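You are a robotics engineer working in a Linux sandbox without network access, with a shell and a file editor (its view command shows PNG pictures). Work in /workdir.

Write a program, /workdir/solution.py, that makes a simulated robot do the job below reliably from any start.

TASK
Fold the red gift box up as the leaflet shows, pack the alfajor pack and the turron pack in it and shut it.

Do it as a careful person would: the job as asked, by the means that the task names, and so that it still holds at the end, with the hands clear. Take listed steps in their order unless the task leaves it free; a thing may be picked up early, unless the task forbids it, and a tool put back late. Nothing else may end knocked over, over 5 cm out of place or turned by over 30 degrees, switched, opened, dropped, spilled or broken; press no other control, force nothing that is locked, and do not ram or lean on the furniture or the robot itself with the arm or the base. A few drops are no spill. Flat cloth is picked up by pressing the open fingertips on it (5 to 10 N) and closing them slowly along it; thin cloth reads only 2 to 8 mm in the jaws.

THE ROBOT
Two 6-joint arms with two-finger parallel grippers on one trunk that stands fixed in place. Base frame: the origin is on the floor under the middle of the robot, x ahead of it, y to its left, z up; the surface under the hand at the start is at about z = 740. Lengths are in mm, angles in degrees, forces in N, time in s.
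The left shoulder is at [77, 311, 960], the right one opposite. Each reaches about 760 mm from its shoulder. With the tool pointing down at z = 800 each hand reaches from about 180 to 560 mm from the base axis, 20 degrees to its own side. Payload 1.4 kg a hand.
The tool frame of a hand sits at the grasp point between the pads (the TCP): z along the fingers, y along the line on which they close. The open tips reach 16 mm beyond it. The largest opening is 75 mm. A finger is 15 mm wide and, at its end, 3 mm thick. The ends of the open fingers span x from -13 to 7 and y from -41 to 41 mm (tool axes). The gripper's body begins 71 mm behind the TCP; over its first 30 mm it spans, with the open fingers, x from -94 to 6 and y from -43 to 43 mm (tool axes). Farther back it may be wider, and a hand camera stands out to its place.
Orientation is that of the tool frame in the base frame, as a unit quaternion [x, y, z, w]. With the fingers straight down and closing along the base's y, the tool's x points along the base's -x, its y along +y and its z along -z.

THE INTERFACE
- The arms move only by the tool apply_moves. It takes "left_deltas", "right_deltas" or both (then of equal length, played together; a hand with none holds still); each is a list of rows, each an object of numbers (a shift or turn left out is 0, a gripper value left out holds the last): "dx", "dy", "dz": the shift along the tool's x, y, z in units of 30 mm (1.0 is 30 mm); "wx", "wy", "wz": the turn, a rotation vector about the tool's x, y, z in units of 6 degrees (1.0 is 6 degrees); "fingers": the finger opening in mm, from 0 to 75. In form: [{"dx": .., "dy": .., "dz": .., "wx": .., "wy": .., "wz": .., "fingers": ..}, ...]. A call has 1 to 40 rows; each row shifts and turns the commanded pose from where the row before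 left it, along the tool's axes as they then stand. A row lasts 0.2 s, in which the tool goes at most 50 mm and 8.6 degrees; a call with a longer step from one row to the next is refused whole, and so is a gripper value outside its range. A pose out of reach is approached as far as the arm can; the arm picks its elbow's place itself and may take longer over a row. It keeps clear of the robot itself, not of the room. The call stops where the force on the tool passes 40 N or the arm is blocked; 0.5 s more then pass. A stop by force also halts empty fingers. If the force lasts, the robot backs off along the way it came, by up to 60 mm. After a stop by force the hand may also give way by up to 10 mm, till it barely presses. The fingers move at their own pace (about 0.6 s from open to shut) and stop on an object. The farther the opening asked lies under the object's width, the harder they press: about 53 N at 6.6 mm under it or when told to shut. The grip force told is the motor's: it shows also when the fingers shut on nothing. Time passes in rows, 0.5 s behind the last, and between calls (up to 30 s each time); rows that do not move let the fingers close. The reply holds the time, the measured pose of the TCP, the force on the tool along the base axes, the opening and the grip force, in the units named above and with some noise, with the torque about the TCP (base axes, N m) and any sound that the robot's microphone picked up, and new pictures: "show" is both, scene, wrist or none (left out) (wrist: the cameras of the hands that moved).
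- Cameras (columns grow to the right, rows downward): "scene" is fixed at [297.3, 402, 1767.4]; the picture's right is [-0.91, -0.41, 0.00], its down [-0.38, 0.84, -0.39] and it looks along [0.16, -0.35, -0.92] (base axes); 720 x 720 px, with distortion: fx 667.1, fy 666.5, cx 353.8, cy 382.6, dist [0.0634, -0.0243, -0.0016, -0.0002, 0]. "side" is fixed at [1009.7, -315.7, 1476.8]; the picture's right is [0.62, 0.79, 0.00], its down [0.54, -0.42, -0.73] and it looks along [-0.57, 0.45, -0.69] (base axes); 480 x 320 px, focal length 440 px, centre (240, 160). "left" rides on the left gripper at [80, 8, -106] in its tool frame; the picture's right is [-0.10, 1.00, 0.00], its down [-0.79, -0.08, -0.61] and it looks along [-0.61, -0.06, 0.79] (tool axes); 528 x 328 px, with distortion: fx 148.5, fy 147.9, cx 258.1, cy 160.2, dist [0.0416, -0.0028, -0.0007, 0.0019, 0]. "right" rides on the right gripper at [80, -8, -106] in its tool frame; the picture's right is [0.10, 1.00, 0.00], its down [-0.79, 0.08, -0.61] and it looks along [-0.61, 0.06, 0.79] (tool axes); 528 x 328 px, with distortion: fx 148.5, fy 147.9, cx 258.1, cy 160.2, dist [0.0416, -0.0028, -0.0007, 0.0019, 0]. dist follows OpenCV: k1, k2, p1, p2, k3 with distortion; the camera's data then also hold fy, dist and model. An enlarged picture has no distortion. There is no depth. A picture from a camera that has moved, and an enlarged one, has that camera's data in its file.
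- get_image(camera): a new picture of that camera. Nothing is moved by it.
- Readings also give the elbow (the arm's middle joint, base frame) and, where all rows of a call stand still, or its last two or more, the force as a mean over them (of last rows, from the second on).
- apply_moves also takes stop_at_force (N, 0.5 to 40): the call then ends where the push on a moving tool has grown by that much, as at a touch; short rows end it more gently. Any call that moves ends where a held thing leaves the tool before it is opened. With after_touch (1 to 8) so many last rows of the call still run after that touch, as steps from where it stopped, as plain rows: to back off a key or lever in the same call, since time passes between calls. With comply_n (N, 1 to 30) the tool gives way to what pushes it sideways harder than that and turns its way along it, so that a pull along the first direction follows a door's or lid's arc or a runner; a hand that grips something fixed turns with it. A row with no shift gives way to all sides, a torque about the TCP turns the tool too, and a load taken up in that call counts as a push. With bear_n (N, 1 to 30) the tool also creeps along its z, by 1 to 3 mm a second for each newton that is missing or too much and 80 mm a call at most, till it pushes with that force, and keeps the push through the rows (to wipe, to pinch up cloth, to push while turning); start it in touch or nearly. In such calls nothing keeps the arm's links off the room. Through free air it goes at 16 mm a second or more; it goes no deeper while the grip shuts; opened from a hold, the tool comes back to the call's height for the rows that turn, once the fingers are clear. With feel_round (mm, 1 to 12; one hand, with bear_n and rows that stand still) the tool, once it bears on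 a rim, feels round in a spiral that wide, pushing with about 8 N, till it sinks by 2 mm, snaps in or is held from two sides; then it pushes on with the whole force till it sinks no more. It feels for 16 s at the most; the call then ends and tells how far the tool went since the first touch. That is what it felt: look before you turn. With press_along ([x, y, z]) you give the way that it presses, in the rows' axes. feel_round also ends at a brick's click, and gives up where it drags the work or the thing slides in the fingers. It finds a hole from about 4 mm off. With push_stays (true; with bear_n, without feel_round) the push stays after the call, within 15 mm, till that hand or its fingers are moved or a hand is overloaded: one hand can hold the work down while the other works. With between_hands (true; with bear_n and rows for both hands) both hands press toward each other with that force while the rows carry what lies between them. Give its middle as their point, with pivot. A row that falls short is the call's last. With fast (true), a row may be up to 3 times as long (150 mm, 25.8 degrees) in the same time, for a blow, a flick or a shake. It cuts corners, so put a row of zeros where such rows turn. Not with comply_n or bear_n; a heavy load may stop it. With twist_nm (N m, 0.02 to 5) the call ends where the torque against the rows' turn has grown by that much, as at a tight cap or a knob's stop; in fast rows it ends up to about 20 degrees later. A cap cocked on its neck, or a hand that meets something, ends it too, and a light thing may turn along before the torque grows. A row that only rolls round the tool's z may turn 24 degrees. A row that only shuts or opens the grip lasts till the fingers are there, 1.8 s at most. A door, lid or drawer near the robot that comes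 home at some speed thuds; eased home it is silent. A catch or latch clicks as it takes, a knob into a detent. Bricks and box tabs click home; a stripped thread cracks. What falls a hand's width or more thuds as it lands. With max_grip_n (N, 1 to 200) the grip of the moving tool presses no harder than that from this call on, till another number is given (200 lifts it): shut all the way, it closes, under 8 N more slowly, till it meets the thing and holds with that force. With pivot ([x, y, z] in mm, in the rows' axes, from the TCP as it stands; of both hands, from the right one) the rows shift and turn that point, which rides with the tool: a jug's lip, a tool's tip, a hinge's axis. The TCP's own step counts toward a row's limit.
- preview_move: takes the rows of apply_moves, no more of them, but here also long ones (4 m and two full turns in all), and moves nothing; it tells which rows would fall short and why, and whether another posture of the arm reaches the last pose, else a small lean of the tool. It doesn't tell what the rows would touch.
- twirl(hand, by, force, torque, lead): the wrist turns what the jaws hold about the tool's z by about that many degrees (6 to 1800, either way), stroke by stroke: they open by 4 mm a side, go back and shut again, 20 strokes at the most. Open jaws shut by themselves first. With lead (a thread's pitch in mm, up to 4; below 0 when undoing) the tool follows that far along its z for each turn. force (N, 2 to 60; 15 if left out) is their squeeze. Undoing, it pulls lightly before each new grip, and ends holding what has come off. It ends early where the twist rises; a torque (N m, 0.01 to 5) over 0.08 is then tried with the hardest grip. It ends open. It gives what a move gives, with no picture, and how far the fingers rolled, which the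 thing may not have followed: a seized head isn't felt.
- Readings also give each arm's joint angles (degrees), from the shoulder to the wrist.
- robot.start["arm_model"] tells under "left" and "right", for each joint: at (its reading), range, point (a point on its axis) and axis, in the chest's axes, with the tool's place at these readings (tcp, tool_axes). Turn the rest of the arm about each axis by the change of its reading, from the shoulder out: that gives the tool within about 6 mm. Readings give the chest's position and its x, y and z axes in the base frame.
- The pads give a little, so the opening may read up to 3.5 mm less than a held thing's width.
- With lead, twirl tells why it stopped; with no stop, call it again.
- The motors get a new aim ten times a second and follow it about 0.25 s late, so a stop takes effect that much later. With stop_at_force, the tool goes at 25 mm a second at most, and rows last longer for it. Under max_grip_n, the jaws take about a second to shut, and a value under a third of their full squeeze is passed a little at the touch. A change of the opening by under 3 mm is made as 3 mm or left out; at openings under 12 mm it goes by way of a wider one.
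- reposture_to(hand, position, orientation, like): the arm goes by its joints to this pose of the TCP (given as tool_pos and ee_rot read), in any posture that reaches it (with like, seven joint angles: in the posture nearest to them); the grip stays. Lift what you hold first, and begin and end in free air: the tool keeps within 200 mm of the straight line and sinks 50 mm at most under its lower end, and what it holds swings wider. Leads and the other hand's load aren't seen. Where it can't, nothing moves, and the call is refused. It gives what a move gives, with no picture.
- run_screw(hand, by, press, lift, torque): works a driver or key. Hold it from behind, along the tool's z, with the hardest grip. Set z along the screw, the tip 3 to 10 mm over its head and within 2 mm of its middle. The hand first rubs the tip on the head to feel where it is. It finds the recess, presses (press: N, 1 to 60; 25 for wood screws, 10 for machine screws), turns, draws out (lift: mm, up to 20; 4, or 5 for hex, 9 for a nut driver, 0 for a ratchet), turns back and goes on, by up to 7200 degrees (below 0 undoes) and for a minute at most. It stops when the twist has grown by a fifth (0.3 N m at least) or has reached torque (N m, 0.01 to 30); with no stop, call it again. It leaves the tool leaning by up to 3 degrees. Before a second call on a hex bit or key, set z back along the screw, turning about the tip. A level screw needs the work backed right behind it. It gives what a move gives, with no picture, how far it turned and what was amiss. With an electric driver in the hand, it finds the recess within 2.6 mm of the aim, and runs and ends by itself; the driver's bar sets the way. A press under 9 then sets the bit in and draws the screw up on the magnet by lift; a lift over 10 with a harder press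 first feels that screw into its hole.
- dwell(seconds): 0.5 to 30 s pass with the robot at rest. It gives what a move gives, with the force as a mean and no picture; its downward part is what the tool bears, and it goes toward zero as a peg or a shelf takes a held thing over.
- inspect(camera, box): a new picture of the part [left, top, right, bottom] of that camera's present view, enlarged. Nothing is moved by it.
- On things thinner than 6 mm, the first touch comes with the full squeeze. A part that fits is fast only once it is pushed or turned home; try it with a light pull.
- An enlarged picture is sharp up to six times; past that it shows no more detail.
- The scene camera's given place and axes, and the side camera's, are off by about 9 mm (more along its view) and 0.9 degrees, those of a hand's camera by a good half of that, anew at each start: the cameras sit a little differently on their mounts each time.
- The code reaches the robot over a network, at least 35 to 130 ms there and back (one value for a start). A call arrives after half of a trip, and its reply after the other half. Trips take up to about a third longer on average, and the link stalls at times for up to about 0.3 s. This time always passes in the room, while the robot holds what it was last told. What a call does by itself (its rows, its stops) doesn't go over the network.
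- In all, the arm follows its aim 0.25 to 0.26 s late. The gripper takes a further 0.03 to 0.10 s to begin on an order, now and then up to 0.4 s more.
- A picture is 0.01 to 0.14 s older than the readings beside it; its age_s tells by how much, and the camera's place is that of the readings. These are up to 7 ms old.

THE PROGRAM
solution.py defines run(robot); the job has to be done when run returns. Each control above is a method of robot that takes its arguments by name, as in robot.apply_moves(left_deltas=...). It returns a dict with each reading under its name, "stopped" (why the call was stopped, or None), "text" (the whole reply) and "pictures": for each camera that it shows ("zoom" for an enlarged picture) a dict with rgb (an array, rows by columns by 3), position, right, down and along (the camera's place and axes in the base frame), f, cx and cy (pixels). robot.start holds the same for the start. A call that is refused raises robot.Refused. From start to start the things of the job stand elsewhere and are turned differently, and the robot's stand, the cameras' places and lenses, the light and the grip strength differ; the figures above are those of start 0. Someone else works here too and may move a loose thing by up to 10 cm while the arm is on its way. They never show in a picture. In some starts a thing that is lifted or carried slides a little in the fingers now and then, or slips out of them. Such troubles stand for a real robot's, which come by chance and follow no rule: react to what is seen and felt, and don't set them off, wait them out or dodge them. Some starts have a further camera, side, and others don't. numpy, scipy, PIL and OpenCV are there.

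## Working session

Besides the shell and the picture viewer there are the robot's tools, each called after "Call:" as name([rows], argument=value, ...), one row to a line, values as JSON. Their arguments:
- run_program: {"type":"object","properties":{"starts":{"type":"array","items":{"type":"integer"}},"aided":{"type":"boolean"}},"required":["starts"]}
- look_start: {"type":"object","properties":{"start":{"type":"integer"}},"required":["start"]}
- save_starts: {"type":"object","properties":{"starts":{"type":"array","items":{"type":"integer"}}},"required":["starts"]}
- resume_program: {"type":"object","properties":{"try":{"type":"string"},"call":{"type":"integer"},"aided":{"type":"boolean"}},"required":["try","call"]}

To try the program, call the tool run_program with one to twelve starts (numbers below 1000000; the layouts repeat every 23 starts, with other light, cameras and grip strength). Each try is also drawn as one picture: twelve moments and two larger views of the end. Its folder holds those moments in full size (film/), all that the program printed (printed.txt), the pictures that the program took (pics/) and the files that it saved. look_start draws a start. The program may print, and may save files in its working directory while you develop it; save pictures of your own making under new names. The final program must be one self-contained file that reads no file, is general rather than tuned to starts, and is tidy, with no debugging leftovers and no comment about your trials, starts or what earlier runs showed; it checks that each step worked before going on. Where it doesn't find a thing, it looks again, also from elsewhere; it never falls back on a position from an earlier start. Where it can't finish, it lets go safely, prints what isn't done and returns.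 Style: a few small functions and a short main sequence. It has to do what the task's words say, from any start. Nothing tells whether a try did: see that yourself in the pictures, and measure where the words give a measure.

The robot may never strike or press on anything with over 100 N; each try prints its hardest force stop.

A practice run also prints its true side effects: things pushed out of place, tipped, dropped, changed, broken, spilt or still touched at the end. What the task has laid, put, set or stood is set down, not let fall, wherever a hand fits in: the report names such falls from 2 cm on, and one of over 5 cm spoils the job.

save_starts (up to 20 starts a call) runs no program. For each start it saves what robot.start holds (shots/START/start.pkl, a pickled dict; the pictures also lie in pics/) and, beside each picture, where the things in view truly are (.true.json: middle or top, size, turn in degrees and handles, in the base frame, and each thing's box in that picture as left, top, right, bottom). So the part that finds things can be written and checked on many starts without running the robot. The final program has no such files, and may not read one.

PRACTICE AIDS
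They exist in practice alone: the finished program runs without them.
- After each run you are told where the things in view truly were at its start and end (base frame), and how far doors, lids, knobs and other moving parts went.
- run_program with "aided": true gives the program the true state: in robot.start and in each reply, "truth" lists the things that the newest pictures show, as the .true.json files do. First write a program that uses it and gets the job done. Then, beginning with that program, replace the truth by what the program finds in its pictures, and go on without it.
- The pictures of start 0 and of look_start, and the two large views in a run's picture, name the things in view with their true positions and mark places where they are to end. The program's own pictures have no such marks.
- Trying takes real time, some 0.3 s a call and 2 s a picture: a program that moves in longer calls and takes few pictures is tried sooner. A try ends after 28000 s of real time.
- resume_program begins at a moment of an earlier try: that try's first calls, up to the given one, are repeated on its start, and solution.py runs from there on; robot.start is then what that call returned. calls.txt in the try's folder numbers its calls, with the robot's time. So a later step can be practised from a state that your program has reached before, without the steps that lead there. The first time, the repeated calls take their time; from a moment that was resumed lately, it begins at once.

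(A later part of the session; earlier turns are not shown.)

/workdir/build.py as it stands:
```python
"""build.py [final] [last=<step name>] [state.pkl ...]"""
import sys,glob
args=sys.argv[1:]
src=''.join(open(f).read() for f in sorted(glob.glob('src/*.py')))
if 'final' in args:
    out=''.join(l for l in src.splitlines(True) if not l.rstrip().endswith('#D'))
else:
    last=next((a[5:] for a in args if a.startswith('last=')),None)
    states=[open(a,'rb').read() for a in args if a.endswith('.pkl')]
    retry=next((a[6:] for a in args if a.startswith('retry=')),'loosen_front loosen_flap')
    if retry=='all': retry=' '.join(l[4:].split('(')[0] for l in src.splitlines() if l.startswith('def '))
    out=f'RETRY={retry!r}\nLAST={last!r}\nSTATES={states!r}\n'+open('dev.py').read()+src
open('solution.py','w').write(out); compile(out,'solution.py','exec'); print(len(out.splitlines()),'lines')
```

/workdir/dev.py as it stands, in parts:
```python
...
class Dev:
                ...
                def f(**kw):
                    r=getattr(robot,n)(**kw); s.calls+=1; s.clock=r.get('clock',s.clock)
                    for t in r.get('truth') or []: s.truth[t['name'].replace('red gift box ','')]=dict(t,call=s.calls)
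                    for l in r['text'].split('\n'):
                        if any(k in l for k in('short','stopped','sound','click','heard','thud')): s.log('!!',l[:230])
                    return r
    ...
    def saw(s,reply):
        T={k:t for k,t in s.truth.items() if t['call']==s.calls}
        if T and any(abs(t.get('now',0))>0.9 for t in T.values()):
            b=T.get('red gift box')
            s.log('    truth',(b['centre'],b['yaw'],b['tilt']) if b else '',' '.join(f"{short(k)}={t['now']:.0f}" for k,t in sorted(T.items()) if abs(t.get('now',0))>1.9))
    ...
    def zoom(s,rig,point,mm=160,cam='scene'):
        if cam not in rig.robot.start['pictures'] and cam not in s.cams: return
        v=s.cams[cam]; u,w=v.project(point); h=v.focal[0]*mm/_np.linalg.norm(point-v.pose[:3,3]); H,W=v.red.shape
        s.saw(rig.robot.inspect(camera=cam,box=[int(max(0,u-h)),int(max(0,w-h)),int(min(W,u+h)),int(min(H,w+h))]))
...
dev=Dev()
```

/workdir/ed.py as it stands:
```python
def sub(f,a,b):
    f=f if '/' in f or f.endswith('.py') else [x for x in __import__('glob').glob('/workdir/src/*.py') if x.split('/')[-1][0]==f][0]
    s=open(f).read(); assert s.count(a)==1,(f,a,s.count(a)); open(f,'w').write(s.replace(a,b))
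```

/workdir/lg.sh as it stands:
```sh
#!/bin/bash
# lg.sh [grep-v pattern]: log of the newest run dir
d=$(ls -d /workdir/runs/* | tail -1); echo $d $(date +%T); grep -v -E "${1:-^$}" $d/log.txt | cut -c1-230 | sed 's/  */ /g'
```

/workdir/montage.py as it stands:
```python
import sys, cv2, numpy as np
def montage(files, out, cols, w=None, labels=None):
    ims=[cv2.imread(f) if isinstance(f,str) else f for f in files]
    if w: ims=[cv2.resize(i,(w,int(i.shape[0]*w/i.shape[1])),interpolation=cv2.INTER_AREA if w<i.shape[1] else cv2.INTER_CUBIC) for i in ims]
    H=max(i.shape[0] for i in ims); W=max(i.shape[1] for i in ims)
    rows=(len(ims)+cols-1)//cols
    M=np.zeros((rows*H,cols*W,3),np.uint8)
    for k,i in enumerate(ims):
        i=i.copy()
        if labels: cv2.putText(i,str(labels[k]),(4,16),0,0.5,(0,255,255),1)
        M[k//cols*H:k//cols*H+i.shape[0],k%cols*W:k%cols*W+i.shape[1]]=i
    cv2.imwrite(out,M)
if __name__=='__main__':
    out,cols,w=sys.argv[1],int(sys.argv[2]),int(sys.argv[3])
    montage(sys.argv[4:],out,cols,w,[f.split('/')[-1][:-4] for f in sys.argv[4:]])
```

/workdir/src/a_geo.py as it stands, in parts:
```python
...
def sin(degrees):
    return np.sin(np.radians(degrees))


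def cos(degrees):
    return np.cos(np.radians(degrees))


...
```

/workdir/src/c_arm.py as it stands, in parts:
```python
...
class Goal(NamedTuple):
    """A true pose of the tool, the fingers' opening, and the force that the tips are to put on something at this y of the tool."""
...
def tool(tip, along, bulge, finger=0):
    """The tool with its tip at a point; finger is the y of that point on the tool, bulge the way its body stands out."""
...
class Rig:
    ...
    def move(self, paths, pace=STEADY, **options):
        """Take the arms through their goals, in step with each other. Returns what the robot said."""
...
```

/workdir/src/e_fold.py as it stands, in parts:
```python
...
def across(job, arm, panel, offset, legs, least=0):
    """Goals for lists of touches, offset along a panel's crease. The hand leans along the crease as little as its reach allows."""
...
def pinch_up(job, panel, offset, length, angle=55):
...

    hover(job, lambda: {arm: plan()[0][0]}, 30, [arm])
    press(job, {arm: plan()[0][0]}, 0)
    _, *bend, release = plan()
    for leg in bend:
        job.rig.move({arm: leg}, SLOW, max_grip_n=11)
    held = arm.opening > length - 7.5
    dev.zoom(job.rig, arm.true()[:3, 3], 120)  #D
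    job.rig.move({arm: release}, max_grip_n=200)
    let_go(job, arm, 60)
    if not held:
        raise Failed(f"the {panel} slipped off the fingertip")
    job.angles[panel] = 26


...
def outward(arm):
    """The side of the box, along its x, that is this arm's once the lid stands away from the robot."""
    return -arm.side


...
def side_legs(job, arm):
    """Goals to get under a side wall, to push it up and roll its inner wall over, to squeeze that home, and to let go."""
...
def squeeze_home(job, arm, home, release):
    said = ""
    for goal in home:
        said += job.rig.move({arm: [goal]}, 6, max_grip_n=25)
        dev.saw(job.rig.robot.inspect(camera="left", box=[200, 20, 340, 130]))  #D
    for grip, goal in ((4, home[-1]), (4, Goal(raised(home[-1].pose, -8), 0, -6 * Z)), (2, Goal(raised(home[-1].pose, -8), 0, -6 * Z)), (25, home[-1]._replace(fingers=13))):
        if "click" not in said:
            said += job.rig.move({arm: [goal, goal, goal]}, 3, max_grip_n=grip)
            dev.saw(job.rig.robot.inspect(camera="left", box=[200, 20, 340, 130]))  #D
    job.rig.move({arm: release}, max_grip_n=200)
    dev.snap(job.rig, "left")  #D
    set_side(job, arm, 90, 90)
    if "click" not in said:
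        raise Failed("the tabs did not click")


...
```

Call:
resume_program(try="040_start6", call=202, aided=true)

```text
start 6: the program ran to its end; ended at 337 s after 26 calls; force stops 0; side effects: sweet box left back ear is still touched; picture: runs/041_start6/film.png
truly, at the start (base frame, mm): red gift box middle [442.0, 113.0, 741.0], turned -122.0 degrees; alfajor pack middle [537.0, -306.0, 758.0], turned 93.0 degrees; red gift box inside top [445.0, 111.0, 743.0], turned -122.0 degrees; turron pack middle [447.0, -311.0, 758.0], turned 93.0 degrees; red gift box left front ear middle [427.0, 260.0, 741.0], turned to -0.0 degrees (shut 90.0, open 0.0); sweets board middle [492.0, -308.0, 744.0], turned 93.0 degrees; red gift box front wall middle [365.0, 161.0, 741.0], turned to 0.0 degrees (shut 90.0, open 0.0); red gift box left inner wall middle [546.0, 281.0, 741.0], turned to 0.0 degrees (shut 90.0, open 0.0); red gift box left wall top middle [528.0, 251.0, 741.0], turned to 0.0 degrees (shut 90.0, open 0.0); red gift box left outer wall middle [509.0, 220.0, 741.0], turned to -0.0 degrees (shut 90.0, open 0.0)
truly, at the end (base frame, mm): red gift box middle [428.0, 136.0, 742.0], turned -76.0 degrees; alfajor pack middle [537.0, -306.0, 758.0], turned 93.0 degrees; red gift box inside top [432.0, 137.0, 743.0], turned -76.0 degrees; turron pack middle [447.0, -311.0, 758.0], turned 93.0 degrees; red gift box right wall top middle [453.0, 39.0, 809.0], turned to 57.7 degrees (shut 90.0, open 0.0); red gift box right inner wall middle [445.0, 71.0, 803.0], turned to 55.5 degrees (shut 90.0, open 0.0); red gift box left back ear middle [436.0, 238.0, 772.0], turned to 74.7 degrees (shut 90.0, open 0.0); red gift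 box right lid wing middle [509.0, 48.0, 865.0], turned to -1.4 degrees (shut 90.0, open 0.0); red gift box lid middle [482.0, 150.0, 864.0], turned to -0.4 degrees (shut 90.0, open 0.0); red gift box back wall middle [484.0, 151.0, 775.0], turned to 91.6 degrees (shut 90.0, open 0.0); red gift box right front ear middle [414.0, 39.0, 777.0], turned to 87.6 degrees (shut 90.0, open 0.0); red gift box left lid wing middle [455.0, 253.0, 864.0], turned to 0.3 degrees (shut 90.0, open 0.0); red gift box right outer wall middle [452.0, 41.0, 775.0], turned to 81.3 degrees (shut 90.0, open 0.0); red gift box left front ear middle [366.0, 220.0, 776.0], turned to 74.3 degrees (shut 90.0, open 0.0); red gift box right back ear middle [481.0, 57.0, 773.0], turned to 89.2 degrees (shut 90.0, open 0.0); red gift box front wall middle [366.0, 120.0, 774.0], turned to 80.9 degrees (shut 90.0, open 0.0)
truly, parts that move: red gift box left front ear turns from 90 (shut) to 0 (open) degrees: -0 at the start, -0 to 77 on the way, 74.3 at the end; red gift box front wall turns from 90 (shut) to 0 (open) degrees: 0 at the start, 0 to 92.3 on the way, 80.9 at the end; red gift box left inner wall turns from 90 (shut) to 0 (open) degrees: 0 at the start, 0 to 0.4 on the way, 0.4 at the end; red gift box left wall top turns from 90 (shut) to 0 (open) degrees: 0 at the start, -0.4 to 0 on the way, -0.4 at the end; red gift box left outer wall turns from 90 (shut) to 0 (open) degrees: -0 at the start, -0 to 0.9 on the way, 0.9 at the end; red gift box left back ear turns from 90 (shut) to 0 (open) degrees: 72.3 at the start, 70.5 to 74.7 on the way, 74.7 at the end; red gift box left lid wing turns from 90 (shut) to 0 (open) degrees: 0.3 at the start, 0.3 to 0.3 on the way, 0.3 at the end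; red gift box back wall turns from 90 (shut) to 0 (open) degrees: 64.4 at the start, 64.4 to 91.6 on the way, 91.6 at the end
Stopped while lock_right_side: the tabs did not click. Not done: lock_right_side, close_left_side.
```

```bash
cd /workdir && ./lg.sh
```

```text
/workdir/runs/041_start6 23:23:51
[203 0s] === state before lock_right_side call 203
[204 318s] R tip [439.7 46.4 808.3] off [3.3 2.3 4. ] F [0.4 0.4 2.8] w 36.7
[205 318s] truth ([428.0, 136.0, 741.0], -75.0, 0) back=91 front=84 LBe=72 LFe=74 RBe=90 RFe=90 Rinner=16 Router=90 Rtop=62
[206 319s] R tip [441. 41.3 805.4] off [3.7 1.4 3.5] F [ 0.4 -2.2 4.2] w 26.9
[207 319s] truth ([428.0, 136.0, 741.0], -75.0, 0) back=91 front=84 LBe=73 LFe=74 RBe=90 RFe=90 Rinner=20 Router=90 Rtop=67
[208 321s] R tip [440.6 41.3 803. ] off [3.2 1.9 3.6] F [-0.8 -3.1 7.4] w 22.8
[209 321s] truth ([428.0, 136.0, 741.0], -75.0, 0) back=91 front=84 LBe=73 LFe=74 RBe=90 RFe=90 Rinner=19 Router=90 Rtop=85
[210 322s] R tip [441.2 44.7 798.1] off [4. 4.2 3.9] F [-0.1 -0.5 4.4] w 22.8
[211 322s] truth ([428.0, 136.0, 741.0], -75.0, 0) back=91 front=84 LBe=73 LFe=74 RBe=90 RFe=90 Rinner=36 Router=90 Rtop=91
[212 324s] R tip [440.7 45.9 782.8] off [3.9 4. 3.4] F [-1.1 -1. 3.7] w 27.2
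[213 324s] truth ([428.0, 136.0, 741.0], -75.0, 0) back=91 front=85 LBe=73 LFe=74 RBe=90 RFe=90 Rinner=51 Router=90 Rtop=93
[214 325s] R tip [435.5 47.4 760.9] off [-0.7 2.5 0.3] F [-0.9 -0.2 3.2] w 33.0
[215 325s] truth ([428.0, 136.0, 741.0], -75.0, 0) back=91 front=85 LBe=73 LFe=74 RBe=90 RFe=90 Rinner=58 Router=90 Rtop=95
[216 326s] R tip [438.4 41.6 761.3] off [-0.1 7.3 1.4] F [1.3 2.3 0. ] w 22.8
[217 326s] truth ([428.0, 136.0, 742.0], -75.0, 0) back=91 front=84 LBe=74 LFe=74 RBe=90 RFe=89 Rinner=73 Router=89 Rtop=91
[218 327s] R tip [437.7 40.3 761.3] off [-0.9 6. 1.4] F [-0.7 0.3 0.9] w 21.4
[219 327s] truth ([428.0, 136.0, 742.0], -75.0, 0) back=91 front=84 LBe=74 LFe=74 RBe=90 RFe=89 Rinner=76 Router=89 Rtop=89
[220 328s] R tip [437.6 40.4 761.3] off [-0.9 6.1 1.4] F [0.1 1.2 0. ] w 21.8
[221 328s] truth ([428.0, 136.0, 742.0], -75.0, 0) back=91 front=84 LBe=74 LFe=74 RBe=90 RFe=89 Rinner=77 Router=89 Rtop=88
[222 331s] R tip [439. 41.1 758.2] off [0.4 6.8 6.3] F [-3.1 -0.7 11. ] w 22.4
[223 331s] truth ([428.0, 136.0, 741.0], -75.0, 0) back=91 front=84 LBe=74 LFe=74 RBe=90 RFe=89 Rinner=77 Router=89 Rtop=88
[224 332s] R tip [439.2 41.2 758.2] off [0.6 6.9 6.4] F [-3.1 -0.7 11.4] w 22.4
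[225 332s] truth ([428.0, 136.0, 741.0], -75.0, 0) back=91 front=84 LBe=74 LFe=74 RBe=90 RFe=89 Rinner=77 Router=89 Rtop=88
[226 335s] R tip [439.6 38.6 760.5] off [1.1 4.3 0.7] F [ 1.5 1. -0.4] w 15.6
[227 335s] truth ([428.0, 136.0, 743.0], -76.0, 1) back=91 front=83 LBe=74 LFe=74 RBe=90 RFe=89 Rinner=97 Router=89 Rtop=74
[228 337s] R tip [437.8 34.4 842.2] off [-0.8 0.1 -1.6] F [ 1.1 1.2 -0.6] w 29.6
[229 337s] truth ([428.0, 136.0, 742.0], -76.0, 0) back=92 front=81 LBe=75 LFe=74 RBe=89 RFe=88 Rinner=56 Router=81 Rtop=58
[229 337s] FAILED lock_right_side the tabs did not click
```

```bash
cd /workdir && python3 - <<'E'
s=open('src/e_fold.py').read()
a=s.index('    for grip, goal in ((4, home'); b=s.index('    job.rig.move({arm: release}, max_grip_n=200)\n    dev.snap')
s=s[:a]+'''    def leaning(y, z, lean, fingers, force=0):
        return Goal(job.box @ tool((outward(arm) * 89.8, y, z), (0, sin(lean), -cos(lean)), Y), fingers, -force * Z)

    for grip, goal in ((200, home[-1]), (200, home[-1]._replace(fingers=13)), (200, home[-1]), (3, home[-1]), (3, leaning(0, 28, 48, 0)), (3, leaning(20, 22, 48, 0)), (3, leaning(20, 14, 48, 0, 3)), (3, leaning(20, 10, 48, 0, 18)),
                       (25, leaning(20, 10, 48, 13, 18))):
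        if "click" not in said:
            said += job.rig.move({arm: [goal, goal, goal]}, 5, max_grip_n=grip)
            dev.saw(job.rig.robot.inspect(camera="left", box=[200, 10, 340, 130]))  #D
'''+s[b:]
open('src/e_fold.py','w').write(s)
E
python3 build.py runs/040_start6/state_lock_right_side.pkl
```

```text
1157 lines
```

Call:
resume_program(try="040_start6", call=202, aided=true)

```text
start 6: the program ran to its end; ended at 346 s after 36 calls; force stops 0; side effects: sweet box left back ear is still touched; picture: runs/042_start6/film.png
truly, at the start (base frame, mm): red gift box middle [442.0, 113.0, 741.0], turned -122.0 degrees; alfajor pack middle [537.0, -306.0, 758.0], turned 93.0 degrees; red gift box inside top [445.0, 111.0, 743.0], turned -122.0 degrees; turron pack middle [447.0, -311.0, 758.0], turned 93.0 degrees; red gift box left front ear middle [427.0, 260.0, 741.0], turned to -0.0 degrees (shut 90.0, open 0.0); sweets board middle [492.0, -308.0, 744.0], turned 93.0 degrees; red gift box front wall middle [365.0, 161.0, 741.0], turned to 0.0 degrees (shut 90.0, open 0.0); red gift box left inner wall middle [546.0, 281.0, 741.0], turned to 0.0 degrees (shut 90.0, open 0.0); red gift box left wall top middle [528.0, 251.0, 741.0], turned to 0.0 degrees (shut 90.0, open 0.0); red gift box left outer wall middle [509.0, 220.0, 741.0], turned to -0.0 degrees (shut 90.0, open 0.0)
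truly, at the end (base frame, mm): red gift box middle [437.0, 134.0, 743.0], turned -73.0 degrees; alfajor pack middle [537.0, -306.0, 758.0], turned 93.0 degrees; red gift box inside top [440.0, 135.0, 745.0], turned -73.0 degrees; turron pack middle [447.0, -311.0, 758.0], turned 93.0 degrees; red gift box right wall top middle [464.0, 47.0, 811.0], turned to 64.7 degrees (shut 90.0, open 0.0); red gift box left back ear middle [439.0, 238.0, 772.0], turned to 71.7 degrees (shut 90.0, open 0.0); red gift box right inner wall middle [456.0, 70.0, 789.0], turned to 74.5 degrees (shut 90.0, open 0.0); red gift box right front ear middle [427.0, 37.0, 779.0], turned to 89.0 degrees (shut 90.0, open 0.0); red gift box back wall middle [492.0, 152.0, 776.0], turned to 91.4 degrees (shut 90.0, open 0.0); red gift box lid middle [490.0, 153.0, 865.0], turned to -0.2 degrees (shut 90.0, open 0.0); red gift box left front ear middle [371.0, 216.0, 776.0], turned to 74.3 degrees (shut 90.0, open 0.0); red gift box left lid wing middle [458.0, 254.0, 864.0], turned to 0.3 degrees (shut 90.0, open 0.0); red gift box right outer wall middle [464.0, 44.0, 777.0], turned to 87.5 degrees (shut 90.0, open 0.0); red gift box right lid wing middle [522.0, 52.0, 868.0], turned to -1.3 degrees (shut 90.0, open 0.0); red gift box right back ear middle [493.0, 58.0, 775.0], turned to 89.4 degrees (shut 90.0, open 0.0); red gift box front wall middle [375.0, 116.0, 775.0], turned to 81.4 degrees (shut 90.0, open 0.0)
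truly, parts that move: red gift box left front ear turns from 90 (shut) to 0 (open) degrees: -0 at the start, -0 to 74.3 on the way, 74.3 at the end; red gift box front wall turns from 90 (shut) to 0 (open) degrees: 0 at the start, 0 to 85.3 on the way, 81.4 at the end; red gift box left inner wall turns from 90 (shut) to 0 (open) degrees: 0 at the start, 0 to 0 on the way, 0 at the end; red gift box left wall top turns from 90 (shut) to 0 (open) degrees: 0 at the start, 0 to 0 on the way, 0 at the end; red gift box left outer wall turns from 90 (shut) to 0 (open) degrees: -0 at the start, -0 to 0.9 on the way, 0.6 at the end; red gift box right wall top turns from 90 (shut) to 0 (open) degrees: 58 at the start, 58 to 96 on the way, 64.7 at the end; red gift box right inner wall turns from 90 (shut) to 0 (open) degrees: 18.5 at the start, 16.6 to 111.4 on the way, 74.5 at the end; red gift box right outer wall turns from 90 (shut) to 0 (open) degrees: 90.3 at the start, 87.5 to 90.4 on the way, 87.5 at the end
Stopped while lock_right_side: the tabs did not click. Not done: lock_right_side, close_left_side.
```

```bash
cd /workdir && ./lg.sh | tail -n +13
```

```text
[214 325s] R tip [436.3 47.3 761.1] off [0.1 2.4 0.5] F [-0.2 -0.3 2.5] w 33.3
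[215 325s] truth ([428.0, 136.0, 741.0], -75.0, 0) back=91 front=85 LBe=73 LFe=74 RFe=90 Rinner=57 Router=90 Rtop=96
[216 326s] R tip [438.6 41.9 761.5] off [0. 7.6 1.6] F [ 1.6 3. -0.9] w 23.1
[217 326s] truth ([428.0, 136.0, 742.0], -75.0, 0) back=91 front=85 LBe=74 LFe=74 RFe=89 Rinner=72 Router=89 Rtop=92
[218 327s] R tip [437.4 39.7 761.3] off [-1.2 5.4 1.4] F [-1. -0.1 -0.4] w 20.7
[219 327s] truth ([428.0, 136.0, 742.0], -75.0, 0) back=91 front=84 LBe=74 LFe=74 RFe=89 Rinner=78 Router=89 Rtop=87
[220 328s] R tip [439.7 36.9 762.7] off [1.1 2.7 2.8] F [ 2.3 3.9 -0.1] w 8.8
[221 328s] truth ([428.0, 137.0, 741.0], -76.0, 0) back=91 front=83 LBe=75 LFe=74 RBe=90 RFe=90 Rinner=110 Router=90 Rtop=70
[222 330s] R tip [437. 34.8 760.2] off [-1.6 0.5 0.3] F [-0.4 0.7 0.2] w 12.9
[223 330s] truth ([428.0, 137.0, 742.0], -76.0, 0) back=91 front=83 LBe=75 LFe=74 RBe=90 RFe=90 Rinner=110 Router=90 Rtop=69
[224 331s] R tip [438.1 37.1 762. ] off [-0.5 2.8 2.1] F [2.6 6.5 0. ] w 8.8
[225 331s] truth ([429.0, 136.0, 741.0], -76.0, 0) back=91 front=83 LBe=74 LFe=74 RBe=90 RFe=90 Rinner=111 Router=90 Rtop=69
[226 332s] R tip [436.6 34.5 759.7] off [-1.9 0.2 -0.2] F [-0.5 -0.8 -0.4] w 9.5
[227 332s] truth ([429.0, 136.0, 741.0], -76.0, 0) back=91 front=83 LBe=74 LFe=74 RBe=90 RFe=90 Rinner=111 Router=90 Rtop=69
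[228 334s] R tip [441.1 35.3 762.5] off [-5.1 -1.4 -5.5] F [ 0.2 0.8 -1.5] w 9.2
[229 334s] truth ([429.0, 136.0, 743.0], -75.0, 1) back=91 front=83 LBe=74 LFe=74 RBe=90 RFe=90 Rinner=111 Router=90 Rtop=69
[230 336s] R tip [460.5 34.7 759.8] off [-5.3 -6.4 -2.2] F [-4.3 -5.4 6.3] w 10.5
[231 336s] truth ([441.0, 136.0, 741.0], -70.0, 0) back=91 front=83 LBe=70 LFe=74 RBe=90 RFe=90 Rinner=111 Router=90 Rtop=69
[232 339s] R tip [464.3 36.3 752.9] off [-1.4 -4.8 -1.1] F [-1.9 -3.8 6.2] w 11.2
[233 339s] truth ([441.0, 136.0, 741.0], -70.0, 0) back=91 front=83 LBe=70 LFe=74 RBe=90 RFe=90 Rinner=111 Router=90 Rtop=69
[234 342s] R tip [464.2 37.8 752. ] off [-1.5 -3.2 2. ] F [-2.6 -3.9 27.8] w 10.9
[235 342s] truth ([441.0, 136.0, 741.0], -70.0, 0) back=91 front=83 LBe=70 LFe=74 RBe=90 RFe=90 Rinner=111 Router=90 Rtop=69
[236 343s] R tip [466.3 39.6 754.2] off [ 0.5 -1.4 4.2] F [-2.2 -2.2 27.4] w 13.9
[237 343s] truth ([441.0, 136.0, 741.0], -70.0, 0) back=91 front=84 LBe=70 LFe=74 RBe=90 RFe=90 Rinner=108 Router=90 Rtop=69
[238 345s] R tip [435.4 33.8 842.1] off [-3.1 -0.5 -1.7] F [ 0.5 0.7 -1. ] w 29.9
[239 345s] truth ([437.0, 134.0, 743.0], -73.0, 1) back=91 front=81 LBe=72 LFe=74 RBe=89 RFe=89 Rinner=75 Router=88 Rtop=65
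[239 345s] FAILED lock_right_side the tabs did not click
```

```bash
cd /workdir && python3 - <<'E'
import cv2,glob,numpy as np
from montage import montage
fs=sorted(glob.glob('runs/042_start6/pics/*zoom.png'))[-10:]
fs=[fs[i] for i in (0,1,2,4,8,9)]
ims=[cv2.imread(f) for f in fs]
ims=[cv2.LUT(i,(255*(np.arange(256)/255)**0.55).astype('uint8')) for i in ims]
montage(ims,'v/m.png',3,w=660,labels=[f[-12:] for f in fs])
E
```

```text
(no output)
```

View /workdir/v/m.png

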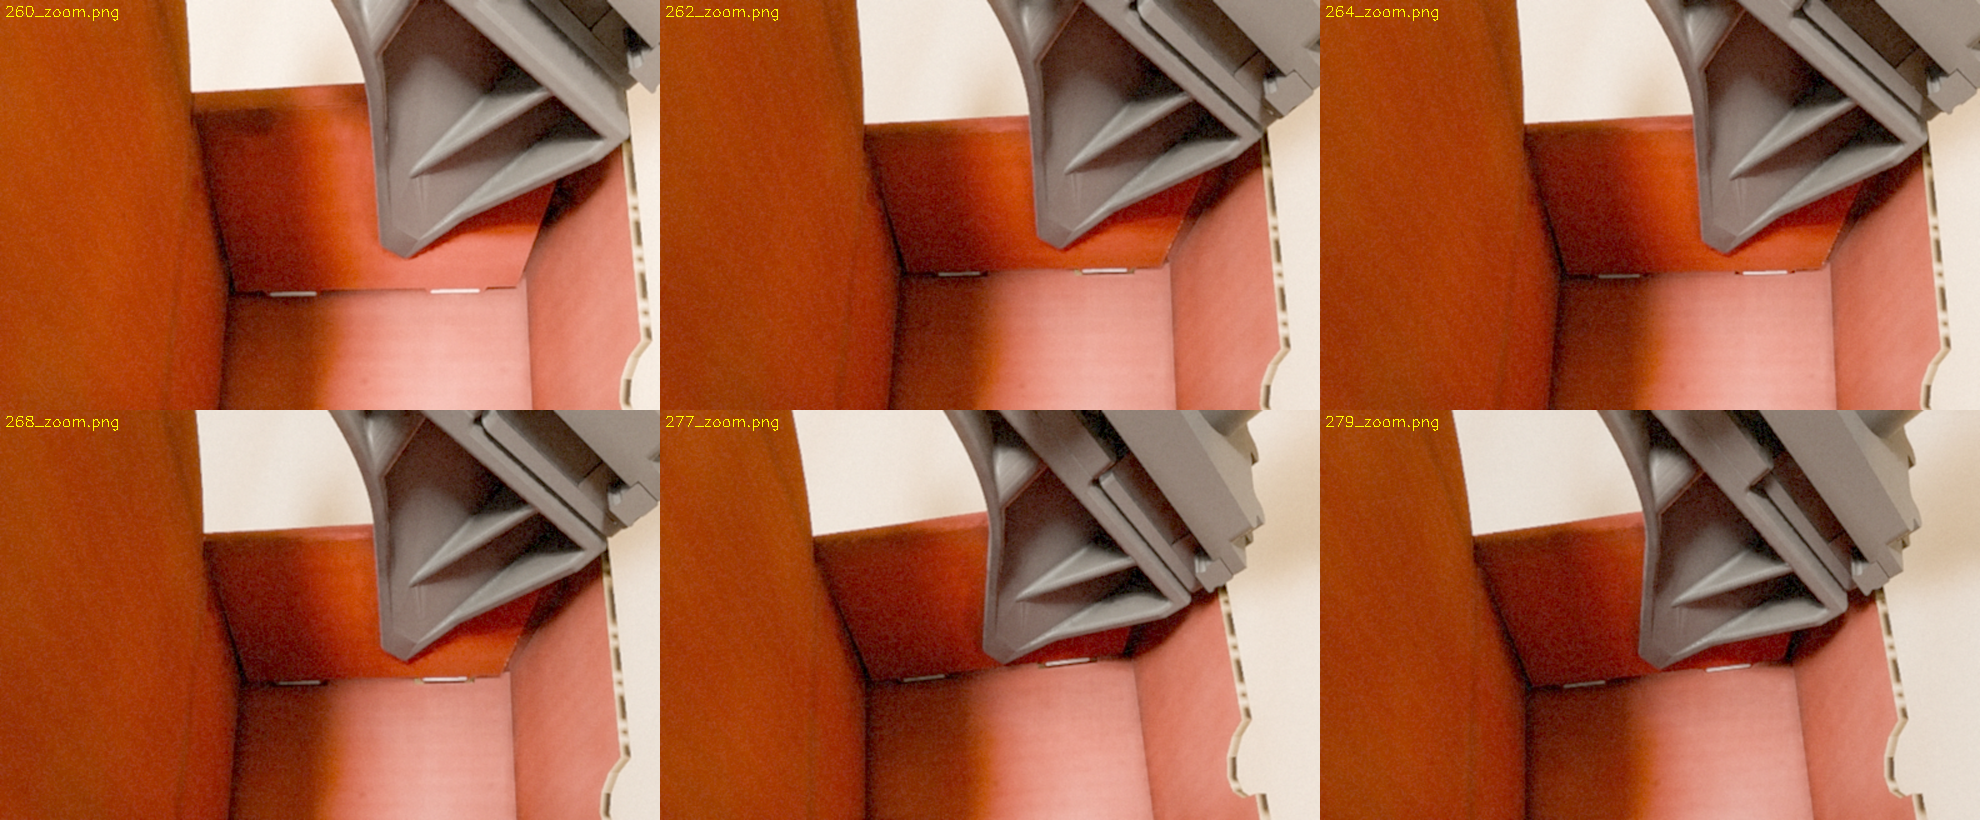

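```bash
cd /workdir && python3 - <<'E'
from ed import sub
sub('e','def side_legs(job, arm):','def side_legs(job, arm, offset=-8, least=36):')
sub('e','arm.name + " outer", -8, [','arm.name + " outer", offset, [')
sub('e','home._replace(fingers=30, up=100)]], 36)','home._replace(fingers=30, up=100)]], least)')
sub('e','''    under, over, home, release = side_legs(job, right)
    squeeze_home(job, right, home, release)
''','''    under, over, home, release = side_legs(job, right)
    home, release = across(job, right, "right outer", 24, side_legs.touches[2:], 48)
    home = across(job, right, "right outer", 24, [side_legs.touches[1][-1:]], 48)[0] + home
    squeeze_home(job, right, home, release)
''')
sub('e','    return across(job, arm, arm.name + " outer", offset, [\n','    side_legs.touches = [\n')
sub('e','home._replace(fingers=30, up=100)]], least)','home._replace(fingers=30, up=100)]]\n    return across(job, arm, arm.name + " outer", offset, side_legs.touches, least)')
sub('e','''    for grip, goal in ((200, home[-1]), (200, home[-1]._replace(fingers=13)), (200, home[-1]), (3, home[-1]), (3, leaning(0, 28, 48, 0)), (3, leaning(20, 22, 48, 0)), (3, leaning(20, 14, 48, 0, 3)), (3, leaning(20, 10, 48, 0, 18)),
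                       (25, leaning(20, 10, 48, 13, 18))):''','''    for grip, goal in ((200, home[-1]), (3, home[-1]), (3, leaning(24, 14, 48, 0, 4)), (3, leaning(24, 12, 48, 0, 10)), (3, leaning(24, 10, 48, 0, 20)),
                       (25, leaning(24, 10, 48, 13, 20)), (200, leaning(24, 10, 48, 0, 20))):''')
E
python3 build.py runs/040_start6/state_lock_right_side.pkl
```

```text
1160 lines
```

Call:
resume_program(try="040_start6", call=202, aided=true)

```text
start 6: the program ran to its end; ended at 398 s after 75 calls; force stops 0; side effects: none; picture: runs/043_start6/film.png
truly, at the start (base frame, mm): red gift box middle [442.0, 113.0, 741.0], turned -122.0 degrees; alfajor pack middle [537.0, -306.0, 758.0], turned 93.0 degrees; red gift box inside top [445.0, 111.0, 743.0], turned -122.0 degrees; turron pack middle [447.0, -311.0, 758.0], turned 93.0 degrees; red gift box left front ear middle [427.0, 260.0, 741.0], turned to -0.0 degrees (shut 90.0, open 0.0); sweets board middle [492.0, -308.0, 744.0], turned 93.0 degrees; red gift box front wall middle [365.0, 161.0, 741.0], turned to 0.0 degrees (shut 90.0, open 0.0); red gift box left inner wall middle [546.0, 281.0, 741.0], turned to 0.0 degrees (shut 90.0, open 0.0); red gift box left wall top middle [528.0, 251.0, 741.0], turned to 0.0 degrees (shut 90.0, open 0.0); red gift box left outer wall middle [509.0, 220.0, 741.0], turned to -0.0 degrees (shut 90.0, open 0.0)
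truly, at the end (base frame, mm): red gift box middle [432.0, 71.0, 741.0], turned -81.0 degrees; alfajor pack middle [537.0, -306.0, 758.0], turned 93.0 degrees; red gift box inside top [436.0, 72.0, 743.0], turned -81.0 degrees; turron pack middle [447.0, -311.0, 758.0], turned 93.0 degrees; sweets board middle [492.0, -308.0, 744.0], turned 93.0 degrees; red gift box left lid wing middle [477.0, 186.0, 864.0], turned to -1.4 degrees (shut 90.0, open 0.0); red gift box left wall top middle [418.0, 160.0, 806.0], turned to 91.5 degrees (shut 90.0, open 0.0); red gift box left front ear middle [386.0, 155.0, 773.0], turned to 89.5 degrees (shut 90.0, open 0.0); red gift box left outer wall middle [417.0, 163.0, 774.0], turned to 89.6 degrees (shut 90.0, open 0.0); red gift box left inner wall middle [418.0, 156.0, 774.0], turned to 87.8 degrees (shut 90.0, open 0.0); red gift box left back ear middle [450.0, 165.0, 773.0], turned to 89.5 degrees (shut 90.0, open 0.0)
truly, parts that move: red gift box left front ear turns from 90 (shut) to 0 (open) degrees: -0 at the start, -0 to 90 on the way, 89.5 at the end; red gift box front wall turns from 90 (shut) to 0 (open) degrees: 0 at the start, 0 to 91.2 on the way, 90.1 at the end; red gift box left inner wall turns from 90 (shut) to 0 (open) degrees: 0 at the start, 0 to 108.9 on the way, 87.8 at the end; red gift box left wall top turns from 90 (shut) to 0 (open) degrees: 0 at the start, 0 to 99.5 on the way, 91.5 at the end; red gift box left outer wall turns from 90 (shut) to 0 (open) degrees: -0 at the start, -0 to 90.4 on the way, 89.6 at the end; red gift box right wall top turns from 90 (shut) to 0 (open) degrees: 58 at the start, 58 to 95.4 on the way, 87 at the end; red gift box right inner wall turns from 90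 (shut) to 0 (open) degrees: 18.5 at the start, 14.8 to 110.3 on the way, 92.3 at the end; red gift box right outer wall turns from 90 (shut) to 0 (open) degrees: 90.3 at the start, 89 to 90.4 on the way, 89.6 at the end
```

```bash
cd /workdir && ./lg.sh
```

```text
/workdir/runs/043_start6 23:34:54
[203 0s] === state before lock_right_side call 203
[204 319s] R tip [467.9 57.5 809.9] off [1.5 1.2 3.4] F [ 0.1 -2.3 1.2] w 47.3
[205 319s] truth ([432.0, 135.0, 741.0], -73.0, 0) back=91 front=84 LBe=71 LFe=74 RFe=90 Rinner=15 Router=90 Rtop=62
[206 321s] R tip [470.4 52.2 808.6] off [2.8 1.3 3.5] F [ 0.9 -0.4 3. ] w 36.4
[207 321s] truth ([432.0, 135.0, 741.0], -73.0, 0) back=91 front=84 LBe=72 LFe=74 RFe=90 Rinner=16 Router=90 Rtop=65
[208 322s] R tip [471. 48.3 806.3] off [2.5 1.5 3.6] F [0.6 1.3 3.4] w 26.9
[209 322s] truth ([432.0, 135.0, 741.0], -73.0, 0) back=91 front=83 LBe=72 LFe=74 RFe=90 Rinner=17 Router=90 Rtop=71
[210 323s] R tip [471. 47.9 803.8] off [2.3 1.7 3.6] F [-1.1 -1.8 6. ] w 23.1
[211 323s] truth ([432.0, 135.0, 741.0], -73.0, 0) back=91 front=84 LBe=72 LFe=74 RFe=90 Rinner=20 Router=90 Rtop=85
[212 325s] R tip [472.6 51.3 801.4] off [4.2 3.9 6.2] F [ 0.1 -0.8 5.8] w 23.1
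[213 325s] truth ([432.0, 135.0, 741.0], -73.0, 0) back=91 front=84 LBe=72 LFe=74 RFe=90 Rinner=31 Router=90 Rtop=91
[214 326s] R tip [473. 53. 787.7] off [4.9 4.2 7.4] F [-0.3 -0.7 3.9] w 27.2
[215 326s] truth ([432.0, 135.0, 741.0], -73.0, 0) back=91 front=85 LBe=72 LFe=74 RFe=90 Rinner=47 Router=90 Rtop=94
[216 328s] R tip [467.9 55. 764.1] off [0.4 3.2 2.7] F [-0.4 0.3 3.1] w 33.3
[217 328s] truth ([432.0, 135.0, 741.0], -73.0, 0) back=91 front=85 LBe=72 LFe=74 RFe=90 Rinner=57 Router=90 Rtop=95
[218 329s] R tip [470.8 47. 763.5] off [1. 5.9 2.7] F [-2.4 0.4 1.5] w 21.4
[219 329s] truth ([432.0, 135.0, 742.0], -73.0, 0) back=91 front=84 LBe=72 LFe=74 RFe=89 Rinner=75 Router=89 Rtop=89
[220 330s] R tip [470.8 45.9 762.9] off [1. 4.7 2.1] F [-0.9 -1.8 1.4] w 19.7
[221 330s] truth ([432.0, 135.0, 742.0], -73.0, 0) back=91 front=84 LBe=72 LFe=74 RFe=89 Rinner=81 Router=89 Rtop=85
[222 331s] R tip [473.5 43.6 766.3] off [3.7 2.4 5.5] F [2.9 3.8 2. ] w 8.5
[223 331s] truth ([432.0, 136.0, 741.0], -73.0, 0) back=91 front=83 LBe=74 LFe=74 RBe=90 RFe=90 Rinner=110 Router=90 Rtop=70
[224 332s] R tip [471.6 42.1 763.4] off [1.8 1. 2.6] F [-1. 0.6 0.4] w 9.5
[225 332s] truth ([432.0, 136.0, 742.0], -73.0, 0) back=91 front=83 LBe=74 LFe=74 RBe=90 RFe=90 Rinner=110 Router=90 Rtop=70
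[226 334s] R tip [473.8 43.2 761.6] off [4.1 1.3 7.6] F [-1.8 -3.3 11.1] w 9.5
[227 334s] truth ([432.0, 136.0, 741.0], -73.0, 0) back=91 front=83 LBe=74 LFe=74 RBe=90 RFe=90 Rinner=110 Router=90 Rtop=70
[228 336s] R tip [475. 44.7 763.5] off [ 5.4 2.8 11.5] F [-4.9 -5.3 24.6] w 9.9
[229 336s] truth ([432.0, 136.0, 741.0], -73.0, 0) back=91 front=83 LBe=74 LFe=74 RBe=90 RFe=90 Rinner=109 Router=90 Rtop=71
[230 339s] !! heard: click, click
[230 339s] R tip [473.1 41.5 755.8] off [ 3.4 -0.3 5.8] F [-1.3 -1.8 28.5] w 9.9
[231 339s] truth ([432.0, 136.0, 741.0], -73.0, 0) back=91 front=84 LBe=74 LFe=74 RBe=90 RFe=90 Rinner=95 Router=90 Rtop=86
[232 341s] R tip [468.7 41.3 843.3] off [-1.1 0.1 -1.4] F [-0.4 -0.4 -0.9] w 29.6
[233 341s] truth ([432.0, 136.0, 741.0], -73.0, 0) back=91 front=88 LBe=74 LFe=74 RBe=90 RFe=90 Rinner=91 Router=90 Rtop=88
[234 343s] L tip [429.7 162.7 898.3] off [-1.5 -1.5 1. ] F [ 0.7 -0.5 -0.3] w 20.1
[235 346s] R tip [ 232.7 -478.6 964.3] off [ 2.7 1.4 -0.7] F [ 0.3 -0.8 0.2] w 29.6
[236 346s] truth ([432.0, 136.0, 741.0], -73.0, 0) back=91 front=88 LBe=73 LFe=74 RBe=90 Rinner=91 Rtop=88
[236 346s] scene fit [427.6 121.3] -75.6 [178, 178] {'back': 90, 'front': 81}
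[237 346s] truth ([432.0, 136.0, 741.0], -73.0, 0) back=91 front=88 LBe=73 LFe=74 RBe=90 Rinner=91 Rtop=88
[237 346s] hand fit [429.3 123.7] -75.6 95 {'back': 90, 'front': 86}
[237 346s] === state before close_left_side call 237
[238 349s] L tip [359.5 131.5 827.7] off [-1.2 0.6 2.4] F [-0.3 -0.3 1. ] w 36.0
[239 349s] truth ([436.0, 138.0, 741.0], -76.0, 0) back=91 front=88 LBe=72 LFe=74 RFe=90 Rinner=91 Router=90 Rtop=88
[239 349s] scene fit [431.8 123.2] -78.1 [131, 136] {'back': 90, 'front': 91}
[240 349s] truth ([436.0, 138.0, 741.0], -76.0, 0) back=91 front=88 LBe=72 LFe=74 RFe=90 Rinner=91 Router=90 Rtop=88
[240 349s] hand fit [429. 125.4] -77.7 93 {'back': 89, 'front': 94}
[241 352s] L tip [371.2 138.9 783.2] off [2.1 2. 2.8] F [0.2 0.4 4.8] w 2.7
[242 357s] L tip [340.4 144.2 821.7] off [1.9 1.8 1.6] F [-0.5 -0.7 1. ] w 2.4
[243 357s] truth ([413.0, 116.0, 821.0], -80.0, 58) back=87 front=91 LBe=85 LFe=88 Louter=57 RFe=90 Rinner=91 Router=90 Rtop=88
[245 365s] L tip [316.1 68.4 838.4] off [ 0.5 0.7 -1.8] F [ 0.7 -1.2 0.5] w 30.6
[246 367s] L tip [359.7 296.8 789.7] off [-0.5 0.7 -1.6] F [-1. 0.4 0.2] w 0.0
[246 367s] R tip [412.5 -29.3 832.4] off [-1.2 1.3 2.4] F [ 1. 0.3 -0.4] w 39.8
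[247 367s] truth ([424.0, 73.0, 741.0], -80.0, 0) back=88 front=91 LFe=86 Louter=27 RFe=90 Rinner=91 Router=90 Rtop=88
[247 367s] scene fit [415.7 62.1] -81.6 [178, 187] {'back': 86, 'front': 83}
[248 367s] truth ([424.0, 73.0, 741.0], -80.0, 0) back=88 front=91 LFe=86 Louter=27 RFe=90 Rinner=91 Router=90 Rtop=88
[249 367s] truth ([424.0, 73.0, 741.0], -80.0, 0) back=88 front=91 LFe=86 Louter=27 RFe=90 Rinner=91 Router=90 Rtop=88
[249 367s] hand fit [418.9 59.5] -80.7 297 {'back': 87, 'front': 92}
[250 370s] L tip [382.7 226. 763.8] off [-1. 1.8 1.2] F [0.3 1.1 0.3] w 0.0
[250 370s] R tip [421.7 -28.7 788.1] off [0.1 2.3 4.1] F [-3.5 0.8 15.8] w 8.8
[251 377s] L tip [402.2 134.3 808.8] off [3.4 2.1 3.2] F [-1.2 1.3 2.6] w 46.9
[252 378s] L tip [401.6 138.8 808.2] off [3.6 1.1 3.9] F [0.7 0.4 1.8] w 36.7
[253 378s] truth ([425.0, 72.0, 741.0], -79.0, 0) front=91 LBe=90 LFe=90 Linner=10 Louter=90 Ltop=71 RFe=90 Rinner=92 Router=90 Rtop=88
[254 379s] L tip [401.1 142.9 806. ] off [3.8 1. 4.1] F [0. 0. 4.4] w 26.9
[255 379s] truth ([425.0, 72.0, 741.0], -79.0, 0) front=91 LBe=90 LFe=90 Linner=9 Louter=90 Ltop=81 RFe=90 Rinner=92 Router=90 Rtop=88
[256 381s] L tip [401. 142.9 801.6] off [3.8 0.5 2.2] F [-1.1 0.9 6.4] w 22.8
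[257 381s] truth ([425.0, 72.0, 741.0], -79.0, 0) front=91 LBe=90 LFe=90 Linner=11 Louter=90 Ltop=99 RFe=90 Rinner=92 Router=90 Rtop=88
[258 382s] L tip [402.5 140.7 797.2] off [ 5.2 -0.6 3. ] F [0.4 1. 4. ] w 23.1
[259 382s] truth ([425.0, 72.0, 741.0], -79.0, 0) front=91 LBe=90 LFe=90 Linner=30 Louter=90 Ltop=99 RFe=90 Rinner=92 Router=90 Rtop=88
[260 384s] L tip [402.6 139.2 782.7] off [ 5. -0.6 3.3] F [-1.3 0.4 4.6] w 27.2
[261 384s] truth ([425.0, 72.0, 741.0], -79.0, 0) front=91 LBe=90 LFe=90 Linner=46 Louter=90 Ltop=99 RFe=90 Rinner=92 Router=90 Rtop=88
[262 385s] L tip [399.9 136.2 762.1] off [ 1.8 -0.6 1.5] F [0.1 0.2 2.1] w 33.3
[263 385s] truth ([425.0, 72.0, 741.0], -79.0, 0) back=88 front=91 LBe=90 LFe=90 Linner=54 Louter=90 Ltop=99 RFe=90 Rinner=92 Router=90 Rtop=88
[264 386s] L tip [400.5 142.9 762.8] off [ 4.2 -4.7 2.9] F [ 1.3 -0.5 2. ] w 22.8
[265 386s] truth ([425.0, 72.0, 741.0], -79.0, 0) back=88 front=91 LBe=90 LFe=90 Linner=71 Louter=89 Ltop=92 RFe=90 Rinner=92 Router=90 Rtop=88
[266 387s] L tip [399.4 143.7 761.8] off [ 3.1 -3.8 1.9] F [-1. 0.6 1.8] w 22.1
[267 387s] truth ([425.0, 72.0, 741.0], -79.0, 0) back=88 front=91 LBe=89 LFe=90 Linner=72 Louter=89 Ltop=91 RFe=90 Rinner=92 Router=90 Rtop=88
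[268 388s] L tip [399.9 147.4 763.5] off [ 3.6 -0.2 3.6] F [ 3.4 -2.2 2.3] w 8.8
[269 388s] truth ([425.0, 72.0, 742.0], -79.0, 0) back=88 front=91 LBe=90 LFe=90 Linner=109 Louter=90 Ltop=71 RFe=90 Rinner=92 Router=90 Rtop=88
[270 389s] L tip [398.9 148.5 762.3] off [2.6 1. 2.4] F [ 0.1 -1.5 1.9] w 9.5
[271 389s] truth ([425.0, 72.0, 741.0], -79.0, 0) back=88 front=91 LBe=90 LFe=90 Linner=108 Louter=90 Ltop=72 RFe=90 Rinner=92 Router=90 Rtop=88
[272 392s] !! heard: click, click
[272 392s] L tip [420.7 150.8 755.9] off [-7.3 -1.2 1.9] F [-15.7 2. 32.5] w 10.2
[273 392s] truth ([431.0, 70.0, 741.0], -81.0, 0) back=89 front=91 LBe=90 LFe=90 Linner=90 Louter=90 Ltop=91 RFe=90 Rinner=92 Router=90 Rtop=88
[274 394s] L tip [395.1 149.6 843.5] off [-1.2 2.1 -0.2] F [-1.1 0.2 -0.5] w 30.3
[275 394s] truth ([433.0, 71.0, 741.0], -81.0, 0) front=90 LBe=90 LFe=90 Linner=88 Louter=90 Ltop=92 RFe=90 Rinner=92 Router=90 Rtop=88
[276 395s] R tip [421.6 -32.2 867.3] off [-0. -1.2 -2.7] F [-0.1 -0.2 -1.3] w 35.7
[277 398s] L tip [228.2 482.2 963.5] off [-1.8 2.2 -1.5] F [-1.1 -0.8 0. ] w 30.3
[277 398s] R tip [ 233.7 -480.4 963. ] off [ 3.7 -0.4 -2. ] F [ 0.6 -0.1 -0.6] w 35.7
[278 398s] truth ([432.0, 71.0, 741.0], -81.0, 0) LBe=90 LFe=90 Linner=88 Louter=90 Ltop=92
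[278 398s] scene fit [424.3 58.6] -82.8 [200, 197] {'back': 87, 'front': 86}
[278 398s] === state before end call 278
```

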